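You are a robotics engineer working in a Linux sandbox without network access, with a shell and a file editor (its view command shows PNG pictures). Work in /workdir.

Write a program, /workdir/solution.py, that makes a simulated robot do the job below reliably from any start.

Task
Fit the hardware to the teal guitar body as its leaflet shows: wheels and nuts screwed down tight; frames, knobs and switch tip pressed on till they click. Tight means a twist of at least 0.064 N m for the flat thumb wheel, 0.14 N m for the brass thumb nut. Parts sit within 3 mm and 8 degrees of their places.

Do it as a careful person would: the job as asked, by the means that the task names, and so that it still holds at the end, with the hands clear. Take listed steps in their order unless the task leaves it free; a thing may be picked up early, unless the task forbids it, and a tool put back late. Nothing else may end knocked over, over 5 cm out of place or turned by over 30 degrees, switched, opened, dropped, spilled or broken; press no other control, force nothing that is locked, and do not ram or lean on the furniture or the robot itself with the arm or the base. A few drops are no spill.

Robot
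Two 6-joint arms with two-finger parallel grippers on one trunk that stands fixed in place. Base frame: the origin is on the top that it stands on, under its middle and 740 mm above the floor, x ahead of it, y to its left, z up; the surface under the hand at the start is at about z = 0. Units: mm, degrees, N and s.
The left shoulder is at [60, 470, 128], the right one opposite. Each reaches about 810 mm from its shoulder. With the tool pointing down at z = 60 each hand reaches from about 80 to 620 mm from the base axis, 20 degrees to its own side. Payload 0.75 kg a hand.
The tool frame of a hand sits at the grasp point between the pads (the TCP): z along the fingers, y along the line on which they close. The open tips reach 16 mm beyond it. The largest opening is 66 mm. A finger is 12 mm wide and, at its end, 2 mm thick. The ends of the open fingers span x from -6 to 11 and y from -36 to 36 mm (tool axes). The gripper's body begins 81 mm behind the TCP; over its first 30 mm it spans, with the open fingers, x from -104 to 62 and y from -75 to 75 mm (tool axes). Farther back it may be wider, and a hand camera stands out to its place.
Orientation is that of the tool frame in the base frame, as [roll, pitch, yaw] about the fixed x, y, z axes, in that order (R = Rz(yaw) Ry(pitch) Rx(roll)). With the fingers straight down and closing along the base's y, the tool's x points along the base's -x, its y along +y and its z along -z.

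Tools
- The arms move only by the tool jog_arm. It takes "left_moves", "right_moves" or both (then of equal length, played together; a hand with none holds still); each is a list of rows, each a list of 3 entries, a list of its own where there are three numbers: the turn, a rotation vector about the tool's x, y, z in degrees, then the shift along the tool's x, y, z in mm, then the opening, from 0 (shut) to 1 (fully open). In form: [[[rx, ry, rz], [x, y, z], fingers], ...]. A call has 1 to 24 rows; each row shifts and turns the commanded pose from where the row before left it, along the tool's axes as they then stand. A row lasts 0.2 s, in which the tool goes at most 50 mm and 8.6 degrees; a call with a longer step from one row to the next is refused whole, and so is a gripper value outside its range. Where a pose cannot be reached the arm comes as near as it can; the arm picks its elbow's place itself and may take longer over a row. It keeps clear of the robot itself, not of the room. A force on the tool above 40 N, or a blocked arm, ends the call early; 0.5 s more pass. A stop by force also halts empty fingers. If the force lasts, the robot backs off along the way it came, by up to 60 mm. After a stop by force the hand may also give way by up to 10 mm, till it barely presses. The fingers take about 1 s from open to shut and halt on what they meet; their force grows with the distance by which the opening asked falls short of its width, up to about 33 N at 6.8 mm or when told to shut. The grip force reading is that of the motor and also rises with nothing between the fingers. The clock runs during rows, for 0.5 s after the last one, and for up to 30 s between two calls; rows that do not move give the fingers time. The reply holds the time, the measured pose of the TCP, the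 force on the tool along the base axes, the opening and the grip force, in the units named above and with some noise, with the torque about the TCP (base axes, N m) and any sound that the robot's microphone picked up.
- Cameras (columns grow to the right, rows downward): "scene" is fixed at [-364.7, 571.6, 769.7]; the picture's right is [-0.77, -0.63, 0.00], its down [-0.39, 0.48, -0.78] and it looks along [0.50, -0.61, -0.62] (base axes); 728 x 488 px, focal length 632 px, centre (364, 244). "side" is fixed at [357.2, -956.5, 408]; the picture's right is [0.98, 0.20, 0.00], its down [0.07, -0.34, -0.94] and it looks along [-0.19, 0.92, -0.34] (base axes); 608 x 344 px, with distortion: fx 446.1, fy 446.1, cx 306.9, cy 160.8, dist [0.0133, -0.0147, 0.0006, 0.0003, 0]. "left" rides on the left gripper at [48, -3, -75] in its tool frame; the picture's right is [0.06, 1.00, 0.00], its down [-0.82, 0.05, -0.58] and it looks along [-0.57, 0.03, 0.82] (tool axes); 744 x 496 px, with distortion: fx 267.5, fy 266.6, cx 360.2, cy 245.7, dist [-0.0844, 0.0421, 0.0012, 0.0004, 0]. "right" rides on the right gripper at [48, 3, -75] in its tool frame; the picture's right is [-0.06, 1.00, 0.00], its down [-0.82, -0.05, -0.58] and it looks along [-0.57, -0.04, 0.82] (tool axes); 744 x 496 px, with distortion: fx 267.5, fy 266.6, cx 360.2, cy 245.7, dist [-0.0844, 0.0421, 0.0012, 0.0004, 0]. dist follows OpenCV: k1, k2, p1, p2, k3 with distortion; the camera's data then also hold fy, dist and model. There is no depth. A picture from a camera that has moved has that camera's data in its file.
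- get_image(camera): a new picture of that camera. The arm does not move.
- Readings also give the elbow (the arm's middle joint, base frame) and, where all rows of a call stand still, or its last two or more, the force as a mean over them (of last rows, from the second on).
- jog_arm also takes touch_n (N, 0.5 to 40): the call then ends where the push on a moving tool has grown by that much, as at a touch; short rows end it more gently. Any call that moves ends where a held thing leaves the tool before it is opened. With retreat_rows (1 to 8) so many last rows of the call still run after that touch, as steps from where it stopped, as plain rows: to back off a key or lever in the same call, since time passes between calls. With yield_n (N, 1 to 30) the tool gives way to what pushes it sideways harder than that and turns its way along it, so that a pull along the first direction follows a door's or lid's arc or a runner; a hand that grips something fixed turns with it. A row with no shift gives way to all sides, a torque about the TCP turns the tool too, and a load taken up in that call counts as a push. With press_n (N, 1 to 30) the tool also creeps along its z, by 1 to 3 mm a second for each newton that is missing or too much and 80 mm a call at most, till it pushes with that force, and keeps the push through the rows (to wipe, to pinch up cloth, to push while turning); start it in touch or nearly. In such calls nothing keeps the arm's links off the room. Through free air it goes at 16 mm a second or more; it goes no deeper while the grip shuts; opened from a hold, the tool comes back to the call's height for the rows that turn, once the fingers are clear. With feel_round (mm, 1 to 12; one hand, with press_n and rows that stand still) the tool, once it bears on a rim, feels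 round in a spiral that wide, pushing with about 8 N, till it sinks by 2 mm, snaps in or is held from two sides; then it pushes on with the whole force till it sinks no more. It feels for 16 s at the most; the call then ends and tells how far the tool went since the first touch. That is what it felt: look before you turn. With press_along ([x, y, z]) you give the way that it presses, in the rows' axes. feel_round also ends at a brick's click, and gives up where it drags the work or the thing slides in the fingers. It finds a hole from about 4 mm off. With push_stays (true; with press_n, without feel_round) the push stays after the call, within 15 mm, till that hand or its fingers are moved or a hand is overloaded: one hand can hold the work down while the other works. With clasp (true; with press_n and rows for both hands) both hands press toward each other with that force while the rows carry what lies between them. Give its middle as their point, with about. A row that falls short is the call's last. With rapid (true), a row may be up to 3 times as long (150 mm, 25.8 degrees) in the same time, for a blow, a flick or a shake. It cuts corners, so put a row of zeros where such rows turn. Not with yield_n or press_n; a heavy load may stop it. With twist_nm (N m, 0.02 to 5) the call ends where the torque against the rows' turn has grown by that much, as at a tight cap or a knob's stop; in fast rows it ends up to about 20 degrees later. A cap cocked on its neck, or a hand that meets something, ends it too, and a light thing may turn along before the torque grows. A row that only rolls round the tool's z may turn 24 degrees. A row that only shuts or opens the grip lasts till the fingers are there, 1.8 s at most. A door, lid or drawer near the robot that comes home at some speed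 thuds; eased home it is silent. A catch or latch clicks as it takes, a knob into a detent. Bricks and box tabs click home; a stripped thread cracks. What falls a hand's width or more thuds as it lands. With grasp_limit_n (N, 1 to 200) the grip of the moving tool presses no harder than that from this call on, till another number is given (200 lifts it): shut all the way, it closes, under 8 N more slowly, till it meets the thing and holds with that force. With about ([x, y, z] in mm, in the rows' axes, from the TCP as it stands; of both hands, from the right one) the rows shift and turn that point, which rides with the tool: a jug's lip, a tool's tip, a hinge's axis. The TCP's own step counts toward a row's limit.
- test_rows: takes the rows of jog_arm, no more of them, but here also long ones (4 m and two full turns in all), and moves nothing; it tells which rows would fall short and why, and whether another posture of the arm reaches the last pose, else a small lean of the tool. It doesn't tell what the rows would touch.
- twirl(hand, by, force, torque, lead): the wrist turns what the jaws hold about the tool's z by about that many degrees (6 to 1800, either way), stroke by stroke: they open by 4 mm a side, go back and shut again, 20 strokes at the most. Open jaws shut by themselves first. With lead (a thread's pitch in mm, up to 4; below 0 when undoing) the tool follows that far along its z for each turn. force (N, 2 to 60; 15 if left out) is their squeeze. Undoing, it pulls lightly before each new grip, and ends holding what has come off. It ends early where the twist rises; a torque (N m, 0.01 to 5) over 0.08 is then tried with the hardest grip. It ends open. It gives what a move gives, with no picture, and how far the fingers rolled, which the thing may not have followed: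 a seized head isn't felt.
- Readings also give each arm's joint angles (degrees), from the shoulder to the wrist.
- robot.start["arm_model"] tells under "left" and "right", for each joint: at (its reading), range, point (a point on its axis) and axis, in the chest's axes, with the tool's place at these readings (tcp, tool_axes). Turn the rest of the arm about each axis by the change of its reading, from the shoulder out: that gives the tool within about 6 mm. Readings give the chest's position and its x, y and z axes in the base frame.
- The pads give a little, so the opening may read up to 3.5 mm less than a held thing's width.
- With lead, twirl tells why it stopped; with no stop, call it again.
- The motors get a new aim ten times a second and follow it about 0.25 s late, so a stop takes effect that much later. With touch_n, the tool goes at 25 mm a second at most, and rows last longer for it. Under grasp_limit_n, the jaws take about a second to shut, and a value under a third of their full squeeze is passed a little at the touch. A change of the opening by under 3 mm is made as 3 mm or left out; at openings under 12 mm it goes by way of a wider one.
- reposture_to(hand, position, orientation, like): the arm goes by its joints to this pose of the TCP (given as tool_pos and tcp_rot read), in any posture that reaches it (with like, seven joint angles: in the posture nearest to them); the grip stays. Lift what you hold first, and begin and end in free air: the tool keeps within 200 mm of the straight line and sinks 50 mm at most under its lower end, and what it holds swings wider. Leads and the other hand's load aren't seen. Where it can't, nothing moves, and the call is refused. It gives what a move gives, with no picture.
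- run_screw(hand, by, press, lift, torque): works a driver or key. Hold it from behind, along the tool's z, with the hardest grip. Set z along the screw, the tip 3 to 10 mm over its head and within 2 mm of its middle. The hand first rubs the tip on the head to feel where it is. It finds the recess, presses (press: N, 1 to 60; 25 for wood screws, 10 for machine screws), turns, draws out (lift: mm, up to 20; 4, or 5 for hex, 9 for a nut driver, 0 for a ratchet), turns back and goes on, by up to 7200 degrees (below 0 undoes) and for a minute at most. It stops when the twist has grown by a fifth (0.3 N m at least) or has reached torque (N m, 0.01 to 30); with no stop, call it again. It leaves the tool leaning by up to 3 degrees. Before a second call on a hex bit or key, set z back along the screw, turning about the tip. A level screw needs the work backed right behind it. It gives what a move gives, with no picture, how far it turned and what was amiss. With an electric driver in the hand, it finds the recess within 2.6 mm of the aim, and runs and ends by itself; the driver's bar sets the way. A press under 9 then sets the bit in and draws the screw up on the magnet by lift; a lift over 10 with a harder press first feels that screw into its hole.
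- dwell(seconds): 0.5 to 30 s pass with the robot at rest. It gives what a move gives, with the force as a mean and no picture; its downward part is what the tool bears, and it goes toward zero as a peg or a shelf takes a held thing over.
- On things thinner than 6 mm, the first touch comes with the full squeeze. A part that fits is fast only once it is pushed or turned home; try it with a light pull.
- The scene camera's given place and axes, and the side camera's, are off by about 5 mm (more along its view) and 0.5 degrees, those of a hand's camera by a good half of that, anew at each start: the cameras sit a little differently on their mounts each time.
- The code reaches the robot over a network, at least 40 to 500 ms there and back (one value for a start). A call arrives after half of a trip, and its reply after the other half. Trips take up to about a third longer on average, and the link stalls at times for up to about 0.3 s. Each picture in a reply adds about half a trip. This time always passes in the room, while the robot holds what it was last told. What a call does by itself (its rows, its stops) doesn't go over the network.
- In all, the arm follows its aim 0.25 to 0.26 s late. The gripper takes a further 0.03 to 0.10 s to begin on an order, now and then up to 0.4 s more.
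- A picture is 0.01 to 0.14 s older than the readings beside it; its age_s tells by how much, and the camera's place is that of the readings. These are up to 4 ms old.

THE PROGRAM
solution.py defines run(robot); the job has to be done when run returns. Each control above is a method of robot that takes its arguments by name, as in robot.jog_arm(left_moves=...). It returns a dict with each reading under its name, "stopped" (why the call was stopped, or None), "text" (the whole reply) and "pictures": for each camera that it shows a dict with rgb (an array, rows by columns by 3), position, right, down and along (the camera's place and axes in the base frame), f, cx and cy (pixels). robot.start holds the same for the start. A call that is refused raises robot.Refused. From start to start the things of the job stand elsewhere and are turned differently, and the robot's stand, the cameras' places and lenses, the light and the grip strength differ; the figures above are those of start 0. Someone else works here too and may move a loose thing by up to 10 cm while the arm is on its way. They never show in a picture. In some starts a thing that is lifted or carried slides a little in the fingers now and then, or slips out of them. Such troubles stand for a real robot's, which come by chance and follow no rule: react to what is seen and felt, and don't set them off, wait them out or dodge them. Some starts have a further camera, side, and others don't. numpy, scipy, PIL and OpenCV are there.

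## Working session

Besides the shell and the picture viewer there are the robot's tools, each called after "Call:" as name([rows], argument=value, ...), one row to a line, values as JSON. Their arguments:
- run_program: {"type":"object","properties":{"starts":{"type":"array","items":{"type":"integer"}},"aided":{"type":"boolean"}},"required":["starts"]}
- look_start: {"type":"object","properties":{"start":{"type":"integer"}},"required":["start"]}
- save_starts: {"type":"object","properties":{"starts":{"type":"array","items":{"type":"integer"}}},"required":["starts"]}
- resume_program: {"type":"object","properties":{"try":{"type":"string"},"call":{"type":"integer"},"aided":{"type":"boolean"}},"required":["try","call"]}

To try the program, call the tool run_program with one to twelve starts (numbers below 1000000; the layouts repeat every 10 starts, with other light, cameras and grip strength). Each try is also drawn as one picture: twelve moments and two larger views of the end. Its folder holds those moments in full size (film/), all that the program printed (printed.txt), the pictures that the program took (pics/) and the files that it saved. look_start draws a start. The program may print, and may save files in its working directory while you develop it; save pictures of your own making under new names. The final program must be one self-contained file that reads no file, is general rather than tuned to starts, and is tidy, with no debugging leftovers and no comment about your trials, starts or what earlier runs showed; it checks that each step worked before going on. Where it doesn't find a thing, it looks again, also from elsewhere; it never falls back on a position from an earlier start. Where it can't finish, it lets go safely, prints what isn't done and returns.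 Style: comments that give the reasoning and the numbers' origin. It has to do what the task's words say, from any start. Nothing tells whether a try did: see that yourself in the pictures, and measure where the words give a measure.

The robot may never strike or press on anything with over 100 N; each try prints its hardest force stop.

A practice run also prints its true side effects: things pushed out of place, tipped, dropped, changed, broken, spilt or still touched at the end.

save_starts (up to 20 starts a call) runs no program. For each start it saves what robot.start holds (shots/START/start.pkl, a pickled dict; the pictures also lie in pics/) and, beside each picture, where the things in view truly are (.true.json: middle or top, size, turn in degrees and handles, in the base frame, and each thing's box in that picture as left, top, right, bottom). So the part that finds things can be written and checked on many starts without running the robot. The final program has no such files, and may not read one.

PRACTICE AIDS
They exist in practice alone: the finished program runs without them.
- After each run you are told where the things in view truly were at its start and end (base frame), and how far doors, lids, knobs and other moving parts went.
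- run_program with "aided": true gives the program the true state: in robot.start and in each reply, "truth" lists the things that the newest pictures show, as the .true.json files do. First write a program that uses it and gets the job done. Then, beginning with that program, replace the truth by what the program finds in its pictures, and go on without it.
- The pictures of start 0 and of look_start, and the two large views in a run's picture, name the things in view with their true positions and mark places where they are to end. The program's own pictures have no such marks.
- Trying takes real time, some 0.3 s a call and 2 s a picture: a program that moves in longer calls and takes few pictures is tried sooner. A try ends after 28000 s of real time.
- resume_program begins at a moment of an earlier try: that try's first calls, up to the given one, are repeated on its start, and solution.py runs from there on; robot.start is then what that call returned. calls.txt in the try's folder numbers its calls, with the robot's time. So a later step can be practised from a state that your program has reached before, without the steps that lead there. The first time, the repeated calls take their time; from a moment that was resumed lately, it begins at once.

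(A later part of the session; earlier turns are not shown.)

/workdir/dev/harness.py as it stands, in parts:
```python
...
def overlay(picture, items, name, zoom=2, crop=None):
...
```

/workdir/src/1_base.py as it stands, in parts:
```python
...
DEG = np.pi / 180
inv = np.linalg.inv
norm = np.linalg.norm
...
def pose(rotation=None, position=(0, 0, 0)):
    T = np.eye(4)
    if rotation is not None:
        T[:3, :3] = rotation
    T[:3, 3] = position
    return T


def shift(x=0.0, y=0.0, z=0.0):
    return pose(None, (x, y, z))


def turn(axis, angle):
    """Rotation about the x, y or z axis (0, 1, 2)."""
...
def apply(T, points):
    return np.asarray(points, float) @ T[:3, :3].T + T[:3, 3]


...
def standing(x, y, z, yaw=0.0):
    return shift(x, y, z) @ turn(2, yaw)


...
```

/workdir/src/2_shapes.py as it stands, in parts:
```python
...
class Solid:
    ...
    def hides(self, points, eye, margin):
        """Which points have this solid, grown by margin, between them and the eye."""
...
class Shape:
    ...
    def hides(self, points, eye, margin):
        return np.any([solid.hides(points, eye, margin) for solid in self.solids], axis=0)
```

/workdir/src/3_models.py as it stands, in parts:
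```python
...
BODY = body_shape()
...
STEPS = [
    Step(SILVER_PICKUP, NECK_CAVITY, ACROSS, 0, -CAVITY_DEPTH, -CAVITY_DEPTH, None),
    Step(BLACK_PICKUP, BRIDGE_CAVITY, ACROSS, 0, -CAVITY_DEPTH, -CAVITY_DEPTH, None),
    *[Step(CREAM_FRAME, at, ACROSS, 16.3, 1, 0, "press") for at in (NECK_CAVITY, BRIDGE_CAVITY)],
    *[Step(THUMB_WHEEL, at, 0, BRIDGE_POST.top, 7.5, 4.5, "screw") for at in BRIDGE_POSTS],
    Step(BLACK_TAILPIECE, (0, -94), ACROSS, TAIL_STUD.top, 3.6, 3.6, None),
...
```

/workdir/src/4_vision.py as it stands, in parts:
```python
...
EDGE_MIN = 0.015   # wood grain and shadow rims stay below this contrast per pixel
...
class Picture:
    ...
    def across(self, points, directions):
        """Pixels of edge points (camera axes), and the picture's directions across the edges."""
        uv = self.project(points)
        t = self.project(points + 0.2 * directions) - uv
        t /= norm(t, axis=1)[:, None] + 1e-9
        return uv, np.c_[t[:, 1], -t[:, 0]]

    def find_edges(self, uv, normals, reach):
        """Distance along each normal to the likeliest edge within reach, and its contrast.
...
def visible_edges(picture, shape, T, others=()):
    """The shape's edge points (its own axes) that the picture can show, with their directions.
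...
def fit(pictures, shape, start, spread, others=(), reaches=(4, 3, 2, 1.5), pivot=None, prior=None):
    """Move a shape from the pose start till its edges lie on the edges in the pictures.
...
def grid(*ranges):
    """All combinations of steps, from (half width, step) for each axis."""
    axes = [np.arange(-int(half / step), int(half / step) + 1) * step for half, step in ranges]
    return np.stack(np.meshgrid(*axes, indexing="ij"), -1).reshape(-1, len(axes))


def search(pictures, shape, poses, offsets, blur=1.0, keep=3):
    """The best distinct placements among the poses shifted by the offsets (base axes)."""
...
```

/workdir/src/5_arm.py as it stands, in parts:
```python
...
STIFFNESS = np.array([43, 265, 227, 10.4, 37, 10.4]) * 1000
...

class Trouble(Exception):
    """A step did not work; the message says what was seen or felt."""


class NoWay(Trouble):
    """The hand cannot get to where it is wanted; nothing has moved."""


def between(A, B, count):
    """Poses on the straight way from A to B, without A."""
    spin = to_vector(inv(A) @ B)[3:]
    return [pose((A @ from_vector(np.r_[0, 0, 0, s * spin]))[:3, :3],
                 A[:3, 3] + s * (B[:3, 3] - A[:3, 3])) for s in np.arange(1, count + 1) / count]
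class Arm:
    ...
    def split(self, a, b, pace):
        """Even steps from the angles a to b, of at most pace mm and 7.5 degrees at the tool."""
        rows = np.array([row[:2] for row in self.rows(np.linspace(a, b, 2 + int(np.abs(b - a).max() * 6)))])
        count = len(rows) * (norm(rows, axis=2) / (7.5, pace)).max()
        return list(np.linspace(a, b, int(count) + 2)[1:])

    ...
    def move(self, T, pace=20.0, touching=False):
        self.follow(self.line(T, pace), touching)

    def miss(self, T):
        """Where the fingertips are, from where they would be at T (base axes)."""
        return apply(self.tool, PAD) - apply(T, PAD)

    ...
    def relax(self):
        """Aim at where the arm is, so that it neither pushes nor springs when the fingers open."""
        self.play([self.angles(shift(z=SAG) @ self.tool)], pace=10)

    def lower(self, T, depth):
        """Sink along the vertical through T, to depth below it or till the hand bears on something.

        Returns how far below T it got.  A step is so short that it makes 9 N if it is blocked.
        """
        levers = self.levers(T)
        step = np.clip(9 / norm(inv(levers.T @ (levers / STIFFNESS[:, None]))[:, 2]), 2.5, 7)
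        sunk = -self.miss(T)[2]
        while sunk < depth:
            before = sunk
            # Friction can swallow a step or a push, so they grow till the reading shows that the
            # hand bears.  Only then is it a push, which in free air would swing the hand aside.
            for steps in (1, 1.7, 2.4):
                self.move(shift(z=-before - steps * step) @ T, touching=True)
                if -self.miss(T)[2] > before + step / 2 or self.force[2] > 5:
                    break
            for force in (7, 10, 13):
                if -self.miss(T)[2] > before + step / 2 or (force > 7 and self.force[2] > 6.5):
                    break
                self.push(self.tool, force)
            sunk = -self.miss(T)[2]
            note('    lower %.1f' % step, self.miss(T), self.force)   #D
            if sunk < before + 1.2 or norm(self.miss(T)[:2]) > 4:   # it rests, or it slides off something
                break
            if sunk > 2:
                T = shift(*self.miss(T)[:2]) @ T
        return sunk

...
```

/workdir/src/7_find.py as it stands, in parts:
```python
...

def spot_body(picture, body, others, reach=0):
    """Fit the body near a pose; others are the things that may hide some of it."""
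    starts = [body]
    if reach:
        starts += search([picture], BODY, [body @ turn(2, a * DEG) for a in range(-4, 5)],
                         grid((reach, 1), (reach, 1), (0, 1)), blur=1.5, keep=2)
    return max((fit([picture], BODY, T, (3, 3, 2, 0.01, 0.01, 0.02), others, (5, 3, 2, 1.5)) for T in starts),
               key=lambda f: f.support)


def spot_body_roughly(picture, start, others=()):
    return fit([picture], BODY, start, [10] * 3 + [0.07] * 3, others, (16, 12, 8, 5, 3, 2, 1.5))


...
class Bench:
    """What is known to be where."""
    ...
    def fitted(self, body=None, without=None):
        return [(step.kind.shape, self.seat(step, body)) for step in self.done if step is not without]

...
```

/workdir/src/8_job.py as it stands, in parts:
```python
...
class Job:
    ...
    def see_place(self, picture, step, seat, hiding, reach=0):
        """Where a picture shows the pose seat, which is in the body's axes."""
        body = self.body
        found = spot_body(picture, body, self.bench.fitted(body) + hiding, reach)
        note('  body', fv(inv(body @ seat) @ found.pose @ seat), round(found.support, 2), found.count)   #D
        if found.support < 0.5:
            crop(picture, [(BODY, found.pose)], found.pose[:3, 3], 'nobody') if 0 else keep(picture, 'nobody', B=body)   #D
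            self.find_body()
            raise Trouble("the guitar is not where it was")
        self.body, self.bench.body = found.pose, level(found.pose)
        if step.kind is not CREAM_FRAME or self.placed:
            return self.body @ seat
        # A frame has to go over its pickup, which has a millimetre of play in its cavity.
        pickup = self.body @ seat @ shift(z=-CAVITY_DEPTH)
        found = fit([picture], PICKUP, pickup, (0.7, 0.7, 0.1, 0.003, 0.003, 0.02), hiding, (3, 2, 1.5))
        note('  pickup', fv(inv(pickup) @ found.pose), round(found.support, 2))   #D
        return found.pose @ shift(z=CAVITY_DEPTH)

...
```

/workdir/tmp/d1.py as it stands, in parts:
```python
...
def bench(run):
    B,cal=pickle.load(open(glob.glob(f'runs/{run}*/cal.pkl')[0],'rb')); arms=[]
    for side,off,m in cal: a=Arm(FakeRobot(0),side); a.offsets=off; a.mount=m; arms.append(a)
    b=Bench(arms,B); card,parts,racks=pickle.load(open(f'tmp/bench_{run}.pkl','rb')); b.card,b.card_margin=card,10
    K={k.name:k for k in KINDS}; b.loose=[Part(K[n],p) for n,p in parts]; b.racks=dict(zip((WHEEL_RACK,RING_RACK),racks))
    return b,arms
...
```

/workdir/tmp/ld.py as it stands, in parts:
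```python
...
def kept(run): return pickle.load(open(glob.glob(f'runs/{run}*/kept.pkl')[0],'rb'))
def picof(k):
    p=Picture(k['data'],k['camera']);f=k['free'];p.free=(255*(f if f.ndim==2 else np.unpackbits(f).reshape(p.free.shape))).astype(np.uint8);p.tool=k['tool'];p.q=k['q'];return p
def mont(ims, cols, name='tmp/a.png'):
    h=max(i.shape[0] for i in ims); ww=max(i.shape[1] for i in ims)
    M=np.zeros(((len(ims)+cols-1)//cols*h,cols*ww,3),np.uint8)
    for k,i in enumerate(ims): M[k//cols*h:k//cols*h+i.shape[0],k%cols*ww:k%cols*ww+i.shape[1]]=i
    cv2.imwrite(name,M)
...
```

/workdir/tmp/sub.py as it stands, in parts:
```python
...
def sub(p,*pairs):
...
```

```bash
cd /workdir && cat tmp/t8.py tmp/d1.py tmp/sub.py; cat dev/harness.py dev/all.py; grep -h "pull" runs/02[23]*/notes.txt | awk '{$1="";print}' | sort -t' ' -k5 | head -70 | tr '\n' ';'
```

```text
exec(open('tmp/d1.py').read().split("if __name__")[0])
def one(run):
    cv2.setNumThreads(1); b,arms=bench(run); s=run[4:]+':'; t=time.time()
    for step in STEPS:
        s+=' '+''.join(w[0] for w in step.kind.name.split()).upper()[:2]+step.kind.name[-1]
        for k in range(4):
            way,part=min(((plan(arms,b,p,step),p) for p in b.loose if p.kind is step.kind),key=lambda o:o[0].cost)
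            if not np.isfinite(way.cost):
                t0=time.time()
                try: way=plan_shove(arms,b,part); s+=f' SHOVE[{fmt(part.pose)} tool {fmt(way.pick@DOWN)} op {way.opening:.0f} span {way.span:.0f} {time.time()-t0:.0f}s]'
                except Trouble: s+=' STUCK'+fmt(part.pose); break
            sl=lambda T:np.arccos(-T[2,2])/DEG
            s+=f'{way.arm.side[0]}{way.cost:.0f}'
            a,c=sl(way.pick),sl(way.goal@inv(way.start)@way.pick)
            if max(a,c)>17: s+=f'({a:.0f},{c:.0f})'
            if way.purpose=='fit': break
            s+='>[%.0f,%.0f%s]'%(*way.goal[:2,3],'L' if lean(way.goal)>1 else ''); part.pose=way.goal
        b.loose.remove(part); b.done.append(step)
    return s+f' {time.time()-t:.0f}s'
if __name__=='__main__':
    from multiprocessing import Pool
    print('\n'.join(Pool(2).map(one,SCANS)))
exec(open('tmp/ld.py').read())
Arm.allows=lambda s,T:True
def bench(run):
    B,cal=pickle.load(open(glob.glob(f'runs/{run}*/cal.pkl')[0],'rb')); arms=[]
    for side,off,m in cal: a=Arm(FakeRobot(0),side); a.offsets=off; a.mount=m; arms.append(a)
    b=Bench(arms,B); card,parts,racks=pickle.load(open(f'tmp/bench_{run}.pkl','rb')); b.card,b.card_margin=card,10
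    K={k.name:k for k in KINDS}; b.loose=[Part(K[n],p) for n,p in parts]; b.racks=dict(zip((WHEEL_RACK,RING_RACK),racks))
    return b,arms
if __name__=='__main__':
  for run in SCANS:
    b,arms=bench(run); print(run[4:], ' '.join(''.join(w[0] for w in p.kind.name.split()).upper()+'(%.0f,%.0f,%.0f|%.0f)'%(*p.pose[:3,3],heading(p.pose)/DEG) for p in b.loose), 'racks',*[fmt(T) for T in b.racks.values()])
  b,arms=bench('018_start4'); tip=[p for p in b.loose if p.kind is SWITCH_TIP][0]; print(fmt(tip.pose))
  tip.pose=pose(Rotation.from_euler('xyz',[90,0,-45.2],degrees=True).as_matrix(),(362.8,-413.7,12.2))
  h=holds(arms[0],b.terrain(without=tip),SWITCH_TIP,tip.pose); print(np.isfinite(h.cost).sum(), h.cost.min())
  b.loose.append(Part(THUMB_NUT,pose(Rotation.from_euler('xyz',[-90,-15,-78.5],degrees=True).as_matrix(),(328.2,-411.5,9.3))))
  h=holds(arms[0],b.terrain(without=tip),SWITCH_TIP,tip.pose); print(np.isfinite(h.cost).sum(), h.cost.min())
import os; os.chdir('/workdir')
def sub(p,*pairs):
    s=open(p).read()
    for a,b in zip(pairs[::2],pairs[1::2]):
        if isinstance(a,tuple):
            i=s.index(a[0]); j=s.index(a[1],i) if a[1] else len(s); s=s[:i]+b+s[j:]
        else:
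            assert a in s,a; s=s.replace(a,b)
    open(p,'w').write(s)


# ================================================================ DEV ONLY
import pickle, time, traceback, os
np.set_printoptions(precision=2, suppress=True, linewidth=220)
class Spy:
    def __init__(s, robot):
        s._r = robot; s.start = robot.start; s.Refused = robot.Refused; s.log = []; s.n = 0; s.truth = {}; s.notes = open('notes.txt', 'w')
        s.take(robot.start)
    def take(s, r):
        s.last_truth = r.get('truth')
    def __getattr__(s, name):
        f = getattr(s._r, name)
        def g(**k):
            t = time.time()
            try: r = f(**k)
            except s.Refused as e:
                s.n += 1; note('REFUSED', name, e); raise
            s.n += 1
            if name == 'get_image': s.take(r)
            s.log.append((s.n, name, k, {a: b for a, b in r.items() if a != 'pictures'} if isinstance(r, dict) else r))
            if name != 'get_image' and 'every row is in reach' not in r['text']:
                txt = r['text'] if isinstance(r, dict) else str(r)
                ex = [l for l in txt.split('\n') if l and not l.startswith(('left_', 'right_', 'chest', 'clock', 'stops so far')) and 'joints allow' not in l]
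                if ex or r.get('stopped'): note('  <', name if name != 'jog_arm' else '', *(f'{a}={np.round(b, 2) if a != "hand" else b}' for a, b in k.items() if not a.endswith('moves')), short(' | '.join(ex) or str(r.get('stopped'))))
            return r
        return g
SPY = None
def short(t):
    for a, b in (('; the commanded pose is now the measured one', ' [cmd=meas]'), ("; the commanded pose now lies on the row's line, as far along as the tool got", ' [cmd on line]'), ('stopped in row', 'row'), (' (right hand)', ''), (' (left hand)', ''), ('tool went since the first touch', 'went'), ('the force on the tool changed by as much as was asked', 'touch'), ('the torque grew by the amount asked', 'twist'), ('it sank and bears again, or is held from two sides', 'sank')): t = t.replace(a, b)
    return t[:400]
def note(*a):
    print(f'[{SPY.n}]' if SPY else '', *a, file=SPY.notes if SPY else None, flush=True)
def fmt(T):
    return '(%.1f %.1f %.1f|%.1f %.1f %.1f)' % (*T[:3, 3], *Rotation.from_matrix(T[:3, :3]).as_euler('xyz', degrees=True))
def fv(T):
    v = to_vector(T); return '(%.2f %.2f %.2f|%.2f %.2f %.2f)' % (*v[:3], *(v[3:] / DEG))
def overlay(picture, items, name, zoom=2, crop=None):
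    im = (255 * (picture.lens['rgb'] / 255.) ** .7).astype(np.uint8)[:, :, ::-1]
    im = cv2.resize(im, None, fx=zoom, fy=zoom, interpolation=cv2.INTER_CUBIC)
    for k, (shape, T) in enumerate(items):
        pts, _ = visible_edges(picture, shape, T, [it for j, it in enumerate(items) if j != k and hasattr(it[0], 'hides')])
        for u, v in (picture.pixels(apply(T, pts)) + .5) * zoom - .5:
            cv2.circle(im, (int(u * 8), int(v * 8)), 6, [(0, 0, 255), (255, 0, 255), (0, 255, 0), (255, 128, 0)][k % 4], -1, cv2.LINE_AA, 3)
    if crop: im = im[crop[1] * zoom:crop[3] * zoom, crop[0] * zoom:crop[2] * zoom]
    cv2.putText(im, str(name), (4, 16), 0, .55, (0, 255, 255), 1)
    if name: cv2.imwrite(f'o_{SPY.n if SPY else 0:04d}_{name}.jpg', im, [1, 88])
    return im
KEPT = []
def keep(picture, tag='', **extra):
    KEPT.append(dict(n=SPY.n, tag=tag, data=picture.lens, camera=picture.camera, tool=getattr(picture, 'tool', None), q=getattr(picture, 'q', None), free=np.packbits(picture.free > 0), truth=SPY.last_truth, **extra))
def dev(main):
    def run(robot):
        global SPY
        SPY = Spy(robot); t = time.time(); c = time.process_time()
        try: main(SPY)
        except Exception: note(traceback.format_exc()); print(traceback.format_exc()[-700:])
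        finally:
            note('real %.0f cpu %.0f' % (time.time() - t, time.process_time() - c))
            pickle.dump(SPY.log, open('log.pkl', 'wb')); pickle.dump(KEPT, open('kept.pkl', 'wb'))
    return run

def crop(p, items, at, name, size=360, **extra):
    keep(p, name, **extra); r = max(75, 1.25 * np.abs(p.pixels(apply(items[0][1], corner_points(items[0][0]))) - p.pixels(np.array([at]))).max()) if items else 110
    uv = p.pixels(np.array([at]))[0]; z = size / 2 / r
    M = np.array([[z, 0, z * (r - uv[0])], [0, z, z * (r - uv[1])]])
    im = cv2.warpAffine((255 * (p.lens['rgb'] / 255) ** .7).astype(np.uint8)[:, :, ::-1], M, (size, size), flags=cv2.INTER_CUBIC)
    for k, (shape, T) in enumerate(items[:2]):
        pts, _ = visible_edges(p, shape, T, [it for j, it in enumerate(items) if j != k])
        for u, v in p.pixels(apply(T, pts)) @ M[:, :2].T + M[:, 2]: cv2.circle(im, (int(u * 8), int(v * 8)), 6, [(0, 0, 255), (255, 0, 255)][k], -1, cv2.LINE_AA, 3)
    cv2.putText(im, f'{SPY.n} {name}', (3, 14), 0, .5, (0, 255, 255), 1); cv2.imwrite(f'c_{SPY.n:04d}.jpg', im, [1, 90])
def truth_of(kind, T=None):
    ts = [t for t in SPY.log[-1][3].get('truth') or SPY.last_truth or [] if kind.name.split()[-1] == t['name'].split()[-1]]
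    if T is not None: ts = sorted(ts, key=lambda t: norm(np.array(t['centre'][:2]) - T[:2, 3]))[:1]
    return ' '.join(f"T{t['centre'][:2]} yaw {t['yaw']} tilt {t['tilt']} z {t['foot_top_z']}" for t in ts)
def main(robot):
    job = Job(robot)
    try: job.run()
    finally:
        if job.bench: pickle.dump((job.bench.body, [(a.side, a.offsets, a.mount) for a in job.arms]), open('cal.pkl', 'wb'))
run = dev(main)
 pull [ 0.02 -0. 0.1 ] [ 1.4 2.6 -7. ]; pull [-0.11 0.09 -0.02] [ 1.5 2. -6.5]; pull [-0.01 0.08 -0.02] [ 1.6 1.5 -9.2]; pull [-0.32 -0.23 -0.03] [-1.1 -0.7 -8.9]; pull [-0.11 0.07 -0.04] [ 0.6 2.1 -6.8]; pull [ 0.01 -0.08 0.19] [-1.8 -1.7 -7.3]; pull [ 0.01 -0.1 0.2 ] [ 0.3 0.4 -8. ]; pull [ 0. -0.1 0.2] [ 1.7 3.2 -5.1]; pull [ 0. -0.1 0.2] [ 3.4 3.7 -9.4]; pull [ 0.1 -0.1 0.2] [ 4.4 5.6 -10.2]; pull [-1.89 -2.1 -0.14] [ -0.2 1.8 -14.2]; pull [-0.1 -0. -0.1] [ 1.8 3.3 -9.4]; pull [-0.11 0.13 0.03] [ 2.7 4.2 -7.4]; pull [-0.5 -0.36 0.05] [ 1.5 2.6 -12.3]; pull [-0.93 -0.86 0.08] [ 3.2 1.9 -8.5]; pull [-0.52 -0.34 0.08] [-1. -0.1 -9.1]; pull [-0.1 0.08 0.09] [ -1.8 -2. -10.3]; pull [-0.01 -0.02 0.09] [-1. 0.3 -9.2]; pull [-0.64 -0.29 0.1 ] [ 0.6 1.3 -9.1]; pull [-0.62 -0.67 0.1 ] [ 1.5 0.5 -6.1]; pull [-0.02 0. 0.1 ] [ 2.2 4.1 -7.4]; pull [-0.09 -0.01 0.1 ] [-1.4 -2.3 -7. ]; pull [ 0.08 0.11 -0.01] [ 2.9 3.4 -5.2]; pull [0. 0.02 0.11] [ 1.6 1.3 -3.5]; pull [-0.76 -0.85 0.13] [-0.6 1.3 -9.3]; pull [-2.73 -2.59 0.16] [-1.1 -0.5 -1.8]; pull [-0.13 -0.01 0.17] [ 1.1 1.1 -9.2]; pull [-0.74 -0.34 0.17] [ 1.2 0.5 -9.7]; pull [-0.03 -0.02 0.17] [ 5.8 7.5 -10.8]; pull [-0.12 -0.12 0.18] [ 1. 2.4 -12.6]; pull [-0.09 -0.22 0.2 ] [ 0.3 0.1 -10.3]; pull [-0.09 0.1 0.2 ] [ 0.4 1. -6.7]; pull [-0.08 -0.11 0.2 ] [ 1.7 3.2 -12.6]; pull [-0. -0.03 0.21] [ 2. 2.2 -4.7]; pull [-0.29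 -0.33 0.21] [ 2. 4.1 -9.7]; pull [-0.09 -0.03 0.21] [ 2.1 2.8 -9.8]; pull [-0.38 -0.35 0.21] [-1.8 -0.8 -7.9]; pull [-0.99 -1.05 0.27] [ 0.7 2. -13.2]; pull [-0.01 -0.05 0.27] [ 1. 1.5 -5. ]; pull [-0.76 -0.96 0.28] [ 3. 4.7 -6.8]; pull [-1.23 -0.88 0.29] [ 1.9 2.4 -13.8]; pull [-0.1 -0. 0.2] [ 2.8 4.5 -10.4]; pull [-1.01 -0.61 0.3 ] [ 1.5 3.3 -13.2]; pull [-0.37 -0.35 0.31] [-0.9 -0.3 -8.2]; pull [-0.97 -1.16 0.32] [ -0.8 -1.3 -10.9]; pull [-0.44 -0.82 0.4 ] [ 0.8 2.6 -13.8]; pull [-0.96 -0.14 0.42] [ 0.4 0.2 -7.1]; pull [-0.31 -0.59 0.45] [ 3. 3.2 -11. ]; pull [-0.6 -0.6 0.51] [-2.3 -1.8 -9.4]; pull [0. 0. 0.] [ 2.2 2.9 -9.8];
```

```bash
cd /workdir && python3 - <<'P'
import re,glob,collections
D=collections.defaultdict(list)
for f in sorted(glob.glob('runs/02[0-3]*/notes.txt')):
    cur=None
    for l in open(f):
        m=re.search(r'===== (\d+)',l)
        if m: cur=int(m.group(1))
        m=re.search(r'lowered \[(.*?)\] of ([\d.]+)',l)
        if m:
            v=[float(x) for x in m.group(1).replace(',',' ').split()]
            D[cur].append(round(-v[2]-float(m.group(2)),1))
for k,v in sorted(D.items()): v=sorted(v); print(k,len(v),v[:3],v[len(v)//2],v[-5:])
P
```

```text
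0 20 [-5.0, -1.7, -0.3] 1.1 [1.9, 2.1, 2.2, 2.2, 2.3]
1 22 [-15.1, -8.1, -7.6] 0.9 [1.2, 1.2, 1.4, 1.5, 2.2]
2 20 [-7.6, -0.8, -0.6] -0.1 [0.0, 0.1, 0.2, 0.2, 1.1]
3 22 [-13.6, -7.0, -0.5] -0.1 [0.4, 0.4, 0.5, 0.6, 0.7]
4 18 [-0.8, -0.7, -0.5] -0.0 [0.3, 0.4, 0.4, 0.6, 0.7]
5 18 [-0.7, -0.7, -0.7] -0.2 [0.0, 0.1, 0.1, 0.1, 0.3]
6 18 [-1.1, -1.0, -0.6] -0.3 [-0.2, -0.1, 0.3, 0.4, 0.6]
7 18 [0.2, 1.0, 1.0] 2.1 [2.6, 2.6, 2.7, 2.9, 8.0]
8 17 [-1.2, -0.9, -0.8] -0.3 [-0.1, 0.0, 0.0, 0.2, 0.6]
9 16 [-1.3, -1.0, -1.0] -0.7 [-0.5, -0.5, -0.3, -0.1, 0.6]
10 16 [-2.6, -2.5, -2.4] -1.2 [-0.7, -0.6, -0.5, -0.3, 0.3]
11 15 [-0.2, -0.1, 0.1] 0.3 [0.4, 0.5, 0.6, 0.7, 0.7]
12 19 [-5.9, -4.5, -3.5] 2.0 [2.5, 3.1, 4.7, 4.7, 5.9]
13 15 [-8.7, -0.6, -0.3] -0.1 [0.1, 0.1, 0.1, 0.1, 1.8]
14 13 [-1.7, 0.0, 0.3] 0.7 [0.9, 1.0, 1.2, 1.5, 1.9]
15 14 [-5.2, -3.3, -2.1] -0.3 [-0.1, 0.0, 0.1, 0.1, 0.2]
16 16 [-6.6, -6.2, -4.2] -1.7 [-0.1, -0.1, 0.2, 0.5, 2.6]
```

```bash
cd /workdir && cp -r src old/src_ctx8 && cat > tmp/e1.py <<'P'
exec(open('/workdir/tmp/sub.py').read())
sub('src/5_arm.py',
'''class Trouble(Exception):
    """A step did not work; the message says what was seen or felt."""

''','''class Trouble(Exception):
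    """A step did not work; the message says what was seen or felt."""

    weight = 1   # how many attempts it uses up


class Stuck(Trouble):
    """All that the program knows has been tried, so that going on is of little use."""

    weight = 5

''',
('    def lower(self, T, depth):','        sunk = -self.miss(T)[2]\n        while'),
'''    def soft_step(self, T):
        """A step up or down from T that makes about 9 N if it is blocked."""
        levers = self.levers(T)
        return np.clip(9 / norm(inv(levers.T @ (levers / STIFFNESS[:, None]))[:, 2]), 2.5, 7)

    def tug(self):
        """Pull up lightly; whether the hand comes free."""
        start, step = self.tool, self.soft_step(self.tool)
        self.relax()
        for steps in (1, 1.6):
            self.move(shift(z=1 + steps * step) @ start, touching=True)
            note('pull %.1f' % step, self.miss(start), self.force)   #D
            if self.miss(start)[2] > 1.5:
                return True
            if self.force[2] < -6:
                break
        self.relax()
        return False

    def lower(self, T, depth):
        """Sink along the vertical through T, to depth below it or till the hand bears on something.

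        Returns how far below T it got.
        """
        step = self.soft_step(T)
''')
sub('src/2_shapes.py',
'''        return np.any([solid.hides(points, eye, margin) for solid in self.solids], axis=0)
''','''        return np.any([solid.hides(points, eye, margin) for solid in self.solids], axis=0)


class Assembly:
    """Shapes that are fitted as one, each with its pose in the whole.  All below z = 0 is sunk in."""

    def __init__(self, things):
        self.things = things

    def contour(self, eye):
        lines = []
        for i, (shape, T) in enumerate(self.things):
            points, directions = shape.contour(apply(inv(T), eye))
            lines.append((apply(T, points), directions @ T[:3, :3].T, np.full(len(points), i)))
        points, directions, owners = map(np.concatenate, zip(*lines))
        seen = points[:, 2] > -0.5
        for i, (shape, T) in enumerate(self.things):
            seen &= (owners == i) | ~shape.hides(apply(inv(T), points), apply(inv(T), eye), 1.2)
        return points[seen], directions[seen]
''')
sub('src/7_find.py',
('def spot_body(picture','def spot_body_roughly'),
'''def spot_body(picture, body, fitted, others, reach=0):
    """Fit the body near a pose.  fitted are the parts on it, in its axes; others may hide some of it."""
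    # The outline alone can be mistaken for the rim of the mat, so the parts join in finding it.
    whole, starts = Assembly([(BODY, np.eye(4))] + fitted), [body]
    if reach:
        starts += search([picture], whole, [body @ turn(2, a * DEG) for a in range(-4, 5)],
                         grid((reach, 1), (reach, 1), (0, 1)), blur=1.5, keep=2)
    rough = max((fit([picture], whole, T, (3, 3, 2, 0.01, 0.01, 0.02), others, (5, 3, 2, 1.5))
                 for T in starts), key=lambda f: f.support)
    # They have some play, so the last word is the body's own.
    others = others + [(shape, rough.pose @ T) for shape, T in fitted]
    fine = fit([picture], BODY, rough.pose, (0.5, 0.5, 0.5, 0.003, 0.003, 0.005), others, (2, 1.5))
    return rough._replace(pose=fine.pose)


''')
sub('src/8_job.py',
'found = spot_body(picture, body, self.bench.fitted(body) + hiding, reach)',
'found = spot_body(picture, body, self.bench.fitted(np.eye(4)), hiding, reach)')
P
python3 tmp/e1.py && cat > tmp/t11.py <<'P'
exec(open('tmp/ld.py').read())
import re
def note(*a): pass
def old(picture, body, others, reach=0):
    starts = [body]
    if reach:
        starts += search([picture], BODY, [body @ turn(2, a * DEG) for a in range(-4, 5)], grid((reach, 1), (reach, 1), (0, 1)), blur=1.5, keep=2)
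    return max((fit([picture], BODY, T, (3, 3, 2, 0.01, 0.01, 0.02), others, (5, 3, 2, 1.5)) for T in starts), key=lambda f: f.support)
def one(run):
    cv2.setNumThreads(1); out=[]; rng=np.random.default_rng(0)
    steps=[(int(m.group(1)),int(m.group(2))) for m in re.finditer(r'\[(\d+)\] ===== (\d+)',open(f'runs/{run}/notes.txt').read())]
    for k in kept(run):
        if k['tag']!='align': continue
        i=[s for n,s in steps if n<=k['n']][-1]; st=STEPS[i]
        p=picof(k); b=Bench([],k['B']); b.done=STEPS[:i]; hid=[(st.kind.shape,k['P'])]
        B0=shift(*rng.uniform(-4,4,2))@k['B']; t=time.time()
        f=spot_body(p,B0,b.fitted(np.eye(4)),hid,12); t=time.time()-t
        o=old(p,B0,b.fitted(B0)+hid,12)
        S=standing(*st.at,st.entry)
        w=fit([p],Assembly([(BODY,np.eye(4))]+b.fitted(np.eye(4))),f.pose,(3,3,2,.01,.01,.02),hid,(2,1.5))
        d=lambda A,B:(inv(A@S)@B@S)[:3,3]
        out.append((run,k['n'],i,f.support,o.support,d(k['B'],f.pose),d(k['B'],o.pose),d(f.pose,w.pose),t))
    return out
if __name__=='__main__':
    from multiprocessing import Pool
    R=sum(Pool(2).map(one,[os.path.basename(r) for r in sorted(glob.glob('runs/023_*'))]),[])
    pickle.dump(R,open('tmp/t11.pkl','wb'))
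    for i in range(17):
        r=[x for x in R if x[2]==i]
        print(i,len(r),'sup new %.2f %.2f old %.2f %.2f'%(min(x[3] for x in r),np.median([x[3] for x in r]),min(x[4] for x in r),np.median([x[4] for x in r])),'new',np.mean([x[5] for x in r],0),np.std([x[5] for x in r],0),'old',np.std([x[6] for x in r],0),'whole',np.mean([x[7] for x in r],0),np.std([x[7] for x in r],0),'t %.1f'%np.mean([x[8] for x in r]))
    for x in R:
        if norm(x[5][:2])>.6 or norm(x[6][:2])>.6: print(x[0],x[1],x[2],'%.2f %.2f'%x[3:5],x[5],x[6])
P
time python3 tmp/t11.py
```

```text
0 18 sup new 0.77 0.97 old 0.77 0.97 new [ 0. -0. -0.] [0.   0.01 0.01] old [0.01 0.02 0.03] whole [ 0. -0. -0.] [0.   0.01 0.02] t 0.3
1 18 sup new 0.72 0.80 old 0.82 0.96 new [-0.03  0.04  0.01] [0.03 0.03 0.02] old [0.01 0.02 0.03] whole [-0.09  0.15  0.06] [0.11 0.1  0.06] t 0.3
2 16 sup new 0.65 0.74 old 0.74 0.89 new [-0.03  0.17  0.06] [0.07 0.11 0.23] old [0.24 0.21 0.06] whole [-0.14  0.2  -0.02] [0.18 0.15 0.27] t 0.4
3 16 sup new 0.64 0.76 old 0.85 0.92 new [-0.04  0.04  0.02] [0.04 0.04 0.01] old [0.01 0.03 0.01] whole [-0.15  0.18  0.09] [0.14 0.12 0.09] t 0.4
4 16 sup new 0.88 0.93 old 0.93 0.95 new [ 0. -0.  0.] [0.01 0.   0.  ] old [0. 0. 0.] whole [0.01 0.01 0.06] [0.04 0.03 0.03] t 0.5
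5 16 sup new 0.70 0.77 old 0.92 0.95 new [-0.02  0.01  0.01] [0.02 0.01 0.01] old [0. 0. 0.] whole [-0.06  0.12  0.1 ] [0.1  0.08 0.05] t 0.5
6 16 sup new 0.57 0.73 old 0.82 0.98 new [0.34 0.27 0.15] [0.88 0.32 0.26] old [1.16 0.11 0.34] whole [0.16 0.19 0.01] [0.21 0.13 0.14] t 0.5
7 16 sup new 0.68 0.75 old 0.89 0.97 new [-0.03  0.12  0.12] [0.03 0.2  0.11] old [0.09 0.17 0.17] whole [-0.01  0.15  0.04] [0.11 0.17 0.22] t 0.6
8 14 sup new 0.71 0.79 old 0.90 0.93 new [-0.   -0.01 -0.03] [0.02 0.03 0.03] old [0. 0. 0.] whole [-0.04 -0.03 -0.08] [0.05 0.1  0.08] t 0.6
9 14 sup new 0.56 0.69 old 0.63 0.89 new [ 0.46 -0.3  -0.5 ] [0.82 0.41 0.9 ] old [0.94 0.45 0.81] whole [ 0.07 -0.03  0.06] [0.13 0.09 0.1 ] t 0.6
10 12 sup new 0.61 0.75 old 0.80 0.88 new [-0.73 -0.23  0.74] [0.67 0.82 0.36] old [0.26 0.28 0.36] whole [-0.06 -0.01 -0.02] [0.04 0.18 0.15] t 0.6
11 12 sup new 0.65 0.74 old 0.85 0.90 new [0.01 0.01 0.02] [0.02 0.05 0.04] old [0.02 0.14 0.04] whole [ 0.02 -0.04  0.05] [0.04 0.11 0.11] t 0.7
12 10 sup new 0.79 0.83 old 0.94 0.96 new [ 0.02  0.15 -0.01] [0.03 0.22 0.03] old [0.01 0.03 0.01] whole [-0.03  0.09  0.03] [0.03 0.17 0.03] t 0.6
13 10 sup new 0.79 0.87 old 0.85 0.87 new [-0.   -0.01 -0.03] [0.01 0.01 0.02] old [0.01 0.01 0.01] whole [ 0.01 -0.11 -0.12] [0.08 0.05 0.05] t 0.8
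14 10 sup new 0.66 0.78 old 0.71 0.94 new [-0.13 -0.11 -0.34] [0.26 0.27 0.48] old [0.28 0.12 0.2 ] whole [-0.07  0.   -0.07] [0.1  0.07 0.26] t 0.8
15 12 sup new 0.60 0.68 old 0.60 0.97 new [-0.01  0.02  0.1 ] [0.05 0.04 0.1 ] old [0.35 0.72 0.06] whole [ 0.03 -0.02  0.1 ] [0.07 0.12 0.2 ] t 0.9
16 10 sup new 0.64 0.71 old 0.90 0.96 new [ 0.03 -0.26  0.25] [0.15 0.91 0.47] old [0.04 0.14 0.19] whole [-0.07  0.15 -0.02] [0.12 0.21 0.18] t 0.9
023_start30 513 6 0.69 0.85 [0.18 0.24 0.04] [ 2.73 -0.07 -0.67]
023_start30 814 10 0.79 0.88 [-0.69 -0.2   1.09] [-0.02 -0.01  0.06]
023_start30 818 10 0.77 0.88 [-0.69 -0.73  0.87] [-0.6 -0.5  0.8]
023_start30 900 12 0.84 0.96 [0.06 0.76 0.04] [0.01 0.01 0.  ]
023_start33 741 10 0.77 0.87 [-0.68 -0.58  0.74] [-0.65 -0.5   0.69]
023_start34 444 6 0.66 0.90 [ 3.65  1.17 -0.47] [0.04 0.1  0.11]
023_start34 840 14 0.85 0.88 [-0.65 -0.61 -1.13] [-0.01  0.01  0.02]
023_start37 245 2 0.68 0.88 [0.04 0.27 0.25] [-0.    0.65  0.15]
023_start37 249 2 0.71 0.74 [-0.07  0.17  0.39] [ 0.95 -0.19  0.1 ]
023_start37 471 6 0.65 0.92 [ 0.9   0.7  -0.05] [ 0.07 -0.38 -0.77]
023_start37 669 9 0.69 0.78 [ 0.52 -0.28 -0.48] [ 0.82 -0.44 -0.68]
023_start37 780 10 0.76 0.89 [-0.8  -0.42  1.07] [-0.01 -0.01 -0.02]
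023_start37 784 10 0.83 0.83 [-0.65 -0.51  0.78] [-0.61 -0.68  0.74]
023_start37 951 14 0.79 0.71 [-0.6  -0.61 -1.05] [ 0.77 -0.34 -0.6 ]
023_start39 471 7 0.73 0.97 [-0.05  0.41  0.38] [ 0.36 -0.62 -0.69]
023_start39 702 10 0.73 0.89 [-0.81 -0.48  1.15] [ 0.    0.01 -0.01]
023_start39 706 10 0.71 0.82 [-0.69 -1.27  0.65] [-0.01 -0.08 -0.01]
023_start39 916 15 0.67 0.60 [-0.02  0.    0.07] [ 1.26  2.59 -0.08]
023_start39 947 16 0.64 1.00 [0.27 0.71 0.41] [ 0.08 -0.04  0.42]
023_start41 459 6 0.81 0.82 [0.16 0.45 0.53] [ 3.03  0.04 -1.08]
023_start41 715 9 0.72 0.71 [ 2.01 -1.13 -2.77] [ 3.1  -1.48 -2.25]
023_start41 719 9 0.69 0.87 [ 2.77 -1.42 -2.58] [ 1.96 -0.98 -2.27]
023_start46 422 6 0.57 0.83 [0.08 0.53 0.65] [ 3.21 -0.21 -0.75]
023_start46 641 9 0.56 0.63 [ 0.26 -0.12 -0.08] [ 1.46 -0.64 -1.34]
023_start46 752 10 0.63 0.80 [-2.76  2.26  0.99] [-0.03 -0.03  0.02]
023_start46 756 10 0.61 0.93 [-0.55 -0.56  0.69] [-0.3  -0.66  0.83]
023_start46 963 16 0.71 0.97 [ 0.09 -2.81  1.15] [-0.03 -0.07 -0.31]
real	1m41.511s
user	2m58.211s
sys	0m3.730s
```

```bash
cd /workdir && cat > tmp/t12.py <<'P'
exec(open('tmp/ld.py').read())
import re
def note(*a): pass
ims=[]
for a in sys.argv[1:]:
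    s,n=a.split('@'); run=f'023_start{s}'; n=int(n)
    steps=[(int(m.group(1)),int(m.group(2))) for m in re.finditer(r'\[(\d+)\] ===== (\d+)',open(f'runs/{run}/notes.txt').read())]
    k=[k for k in kept(run) if k['n']==n][0]; i=[s for m,s in steps if m<=n][-1]; st=STEPS[i]
    p=picof(k); b=Bench([],k['B']); b.done=STEPS[:i]; hid=[(st.kind.shape,k['P'])]
    im=overlay(p,[],'',1)
    for shape,T,o in ((Assembly([(BODY,np.eye(4))]+b.fitted(np.eye(4))),k['B'],hid),):
        pts,d=visible_edges(p,shape,T,o); C=inv(p.camera)@T
        uv,nn=p.across(apply(C,pts),d@C[:3,:3].T); miss,c=p.find_edges(uv,nn,2)
        for (u,v),ok in zip(uv,(c>EDGE_MIN)&(abs(miss)<1)): cv2.circle(im,(int(u*8),int(v*8)),6,(0,255,0) if ok else (0,0,255),-1,cv2.LINE_AA,3)
    cv2.putText(im,a,(4,16),0,.55,(0,255,255),1); ims.append(im)
mont(ims,2)
P
python3 tmp/t12.py 34@444 46@422 46@752 46@963
```

```text
(no output)
```

View /workdir/tmp/a.png

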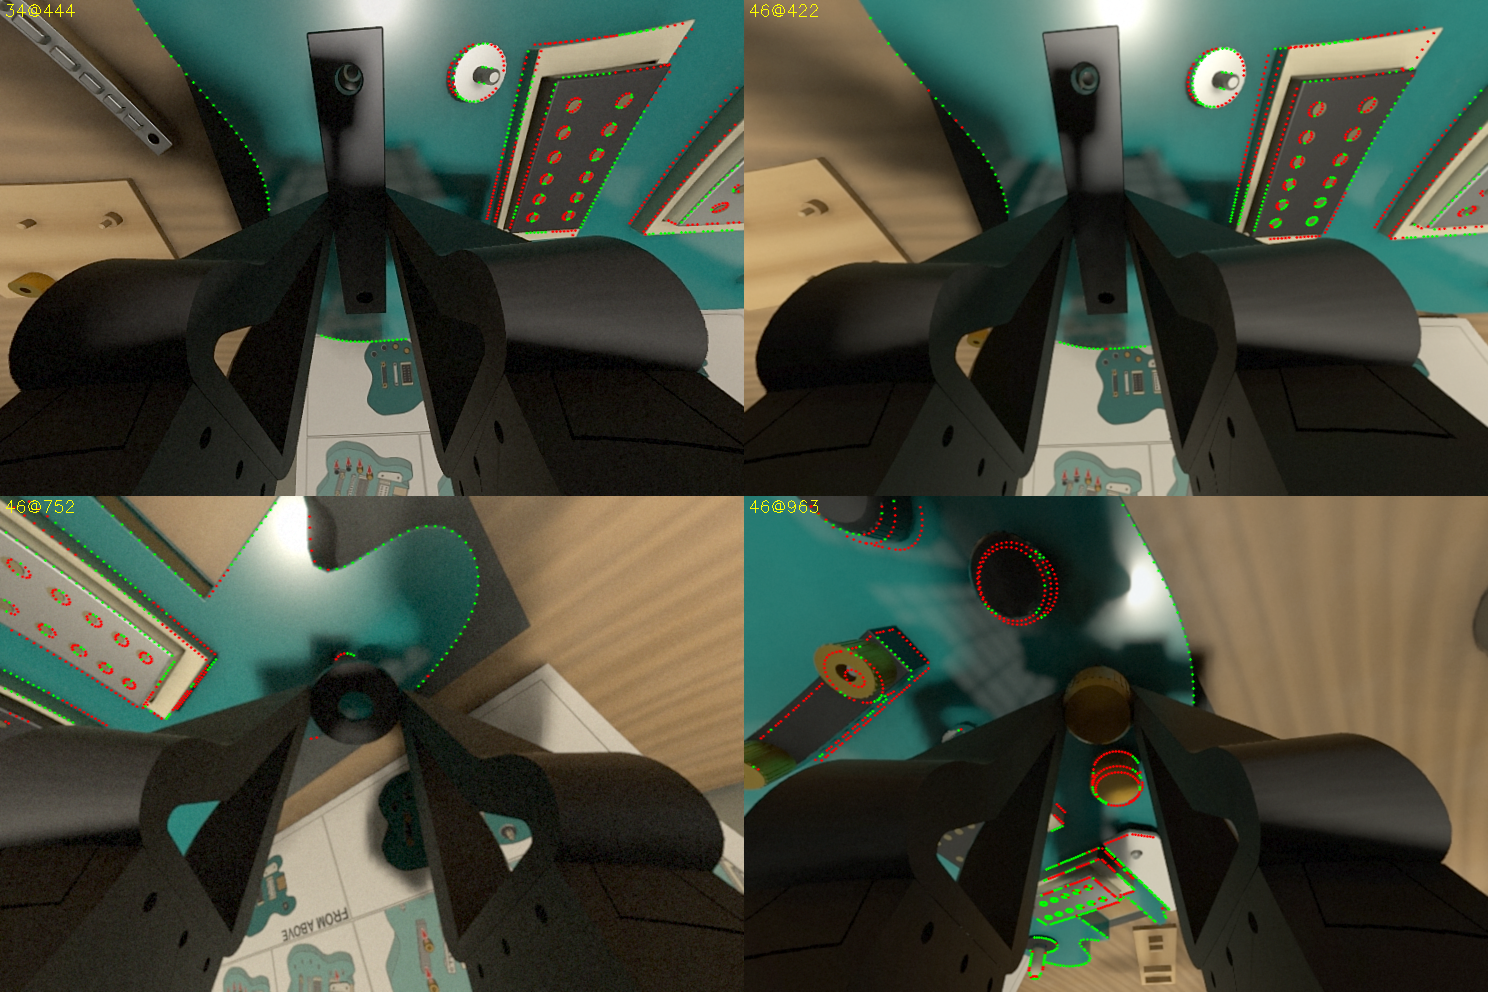

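```bash
cd /workdir && cat > tmp/t12.py <<'P'
exec(open('tmp/ld.py').read())
import re
def note(*a): pass
ims=[]
for a in sys.argv[1:]:
    s,n=a.split('@'); run=f'023_start{s}'; n=int(n)
    steps=[(int(m.group(1)),int(m.group(2))) for m in re.finditer(r'\[(\d+)\] ===== (\d+)',open(f'runs/{run}/notes.txt').read())]
    k=[k for k in kept(run) if k['n']==n][0]; i=[s for m,s in steps if m<=n][-1]; st=STEPS[i]
    p=picof(k); b=Bench([],k['B']); b.done=STEPS[:i]; hid=[(st.kind.shape,k['P'])]
    im=overlay(p,[],'',1); W=Assembly([(BODY,np.eye(4))]+b.fitted(np.eye(4))); S=standing(*st.at,st.entry)
    F=[fit([p],W,shift(*o)@k['B'],(3,3,2,.01,.01,.02),hid,(5,3,2,1.5)) for o in grid((4,4),(4,4),(3,3))]
    F.sort(key=lambda f:-f.support)
    print(a,[(round(f.support,2),(inv(k['B']@S)@f.pose@S)[:3,3].round(1).tolist()) for f in F[:12:2]])
    for shape,T,o in ((W,F[0].pose,hid),):
        pts,d=visible_edges(p,shape,T,o); C=inv(p.camera)@T
        uv,nn=p.across(apply(C,pts),d@C[:3,:3].T); miss,c=p.find_edges(uv,nn,2)
        for (u,v),ok in zip(uv,(c>EDGE_MIN)&(abs(miss)<1)): cv2.circle(im,(int(u*8),int(v*8)),6,(0,255,0) if ok else (0,0,255),-1,cv2.LINE_AA,3)
    cv2.putText(im,a,(4,16),0,.55,(0,255,255),1); ims.append(im)
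mont(ims,2)
P
python3 tmp/t12.py 34@444 46@422 46@752 46@963 41@715 41@719
```

```text
34@444 [(np.float64(0.65), [0.2, 0.4, 0.4]), (np.float64(0.64), [0.8, 1.3, -1.3]), (np.float64(0.49), [1.7, -0.8, 0.1]), (np.float64(0.37), [-2.1, 0.5, 0.6]), (np.float64(0.35), [1.0, -1.4, -4.7]), (np.float64(0.32), [5.5, 0.6, -0.2])]
46@422 [(np.float64(0.6), [-0.3, 1.5, -1.5]), (np.float64(0.55), [0.2, 0.3, 0.5]), (np.float64(0.43), [1.5, -0.8, -0.4]), (np.float64(0.34), [2.5, -0.6, 0.7]), (np.float64(0.32), [-6.0, -1.7, 4.9]), (np.float64(0.3), [-3.2, 0.2, 0.6])]
46@752 [(np.float64(0.59), [-2.6, 0.7, -1.3]), (np.float64(0.58), [-0.5, -0.1, 0.1]), (np.float64(0.56), [-0.4, -0.1, 0.0]), (np.float64(0.47), [0.8, 0.7, -1.6]), (np.float64(0.46), [0.6, 0.3, -1.5]), (np.float64(0.44), [1.0, 0.7, -1.8])]
46@963 [(np.float64(0.71), [-0.2, -3.0, 1.3]), (np.float64(0.69), [-0.0, -2.6, 1.0]), (np.float64(0.59), [0.1, -1.7, 0.2]), (np.float64(0.55), [-0.1, -1.0, -0.7]), (np.float64(0.52), [-0.0, -3.0, 0.7]), (np.float64(0.51), [1.7, -0.6, -1.2])]
41@715 [(np.float64(0.72), [2.3, -1.4, -2.7]), (np.float64(0.71), [2.3, -1.4, -2.6]), (np.float64(0.64), [2.1, -2.0, -0.8]), (np.float64(0.39), [-2.1, -2.4, -1.2]), (np.float64(0.37), [-4.4, -2.9, 0.4]), (np.float64(0.33), [3.3, -0.4, 3.4])]
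41@719 [(np.float64(0.7), [2.9, -1.5, -2.3]), (np.float64(0.55), [2.2, -1.4, -2.1]), (np.float64(0.5), [3.7, -3.2, 1.3]), (np.float64(0.38), [-2.7, -0.5, -3.4]), (np.float64(0.33), [-4.0, -3.8, 0.5]), (np.float64(0.32), [-3.9, -3.7, 0.5])]
```

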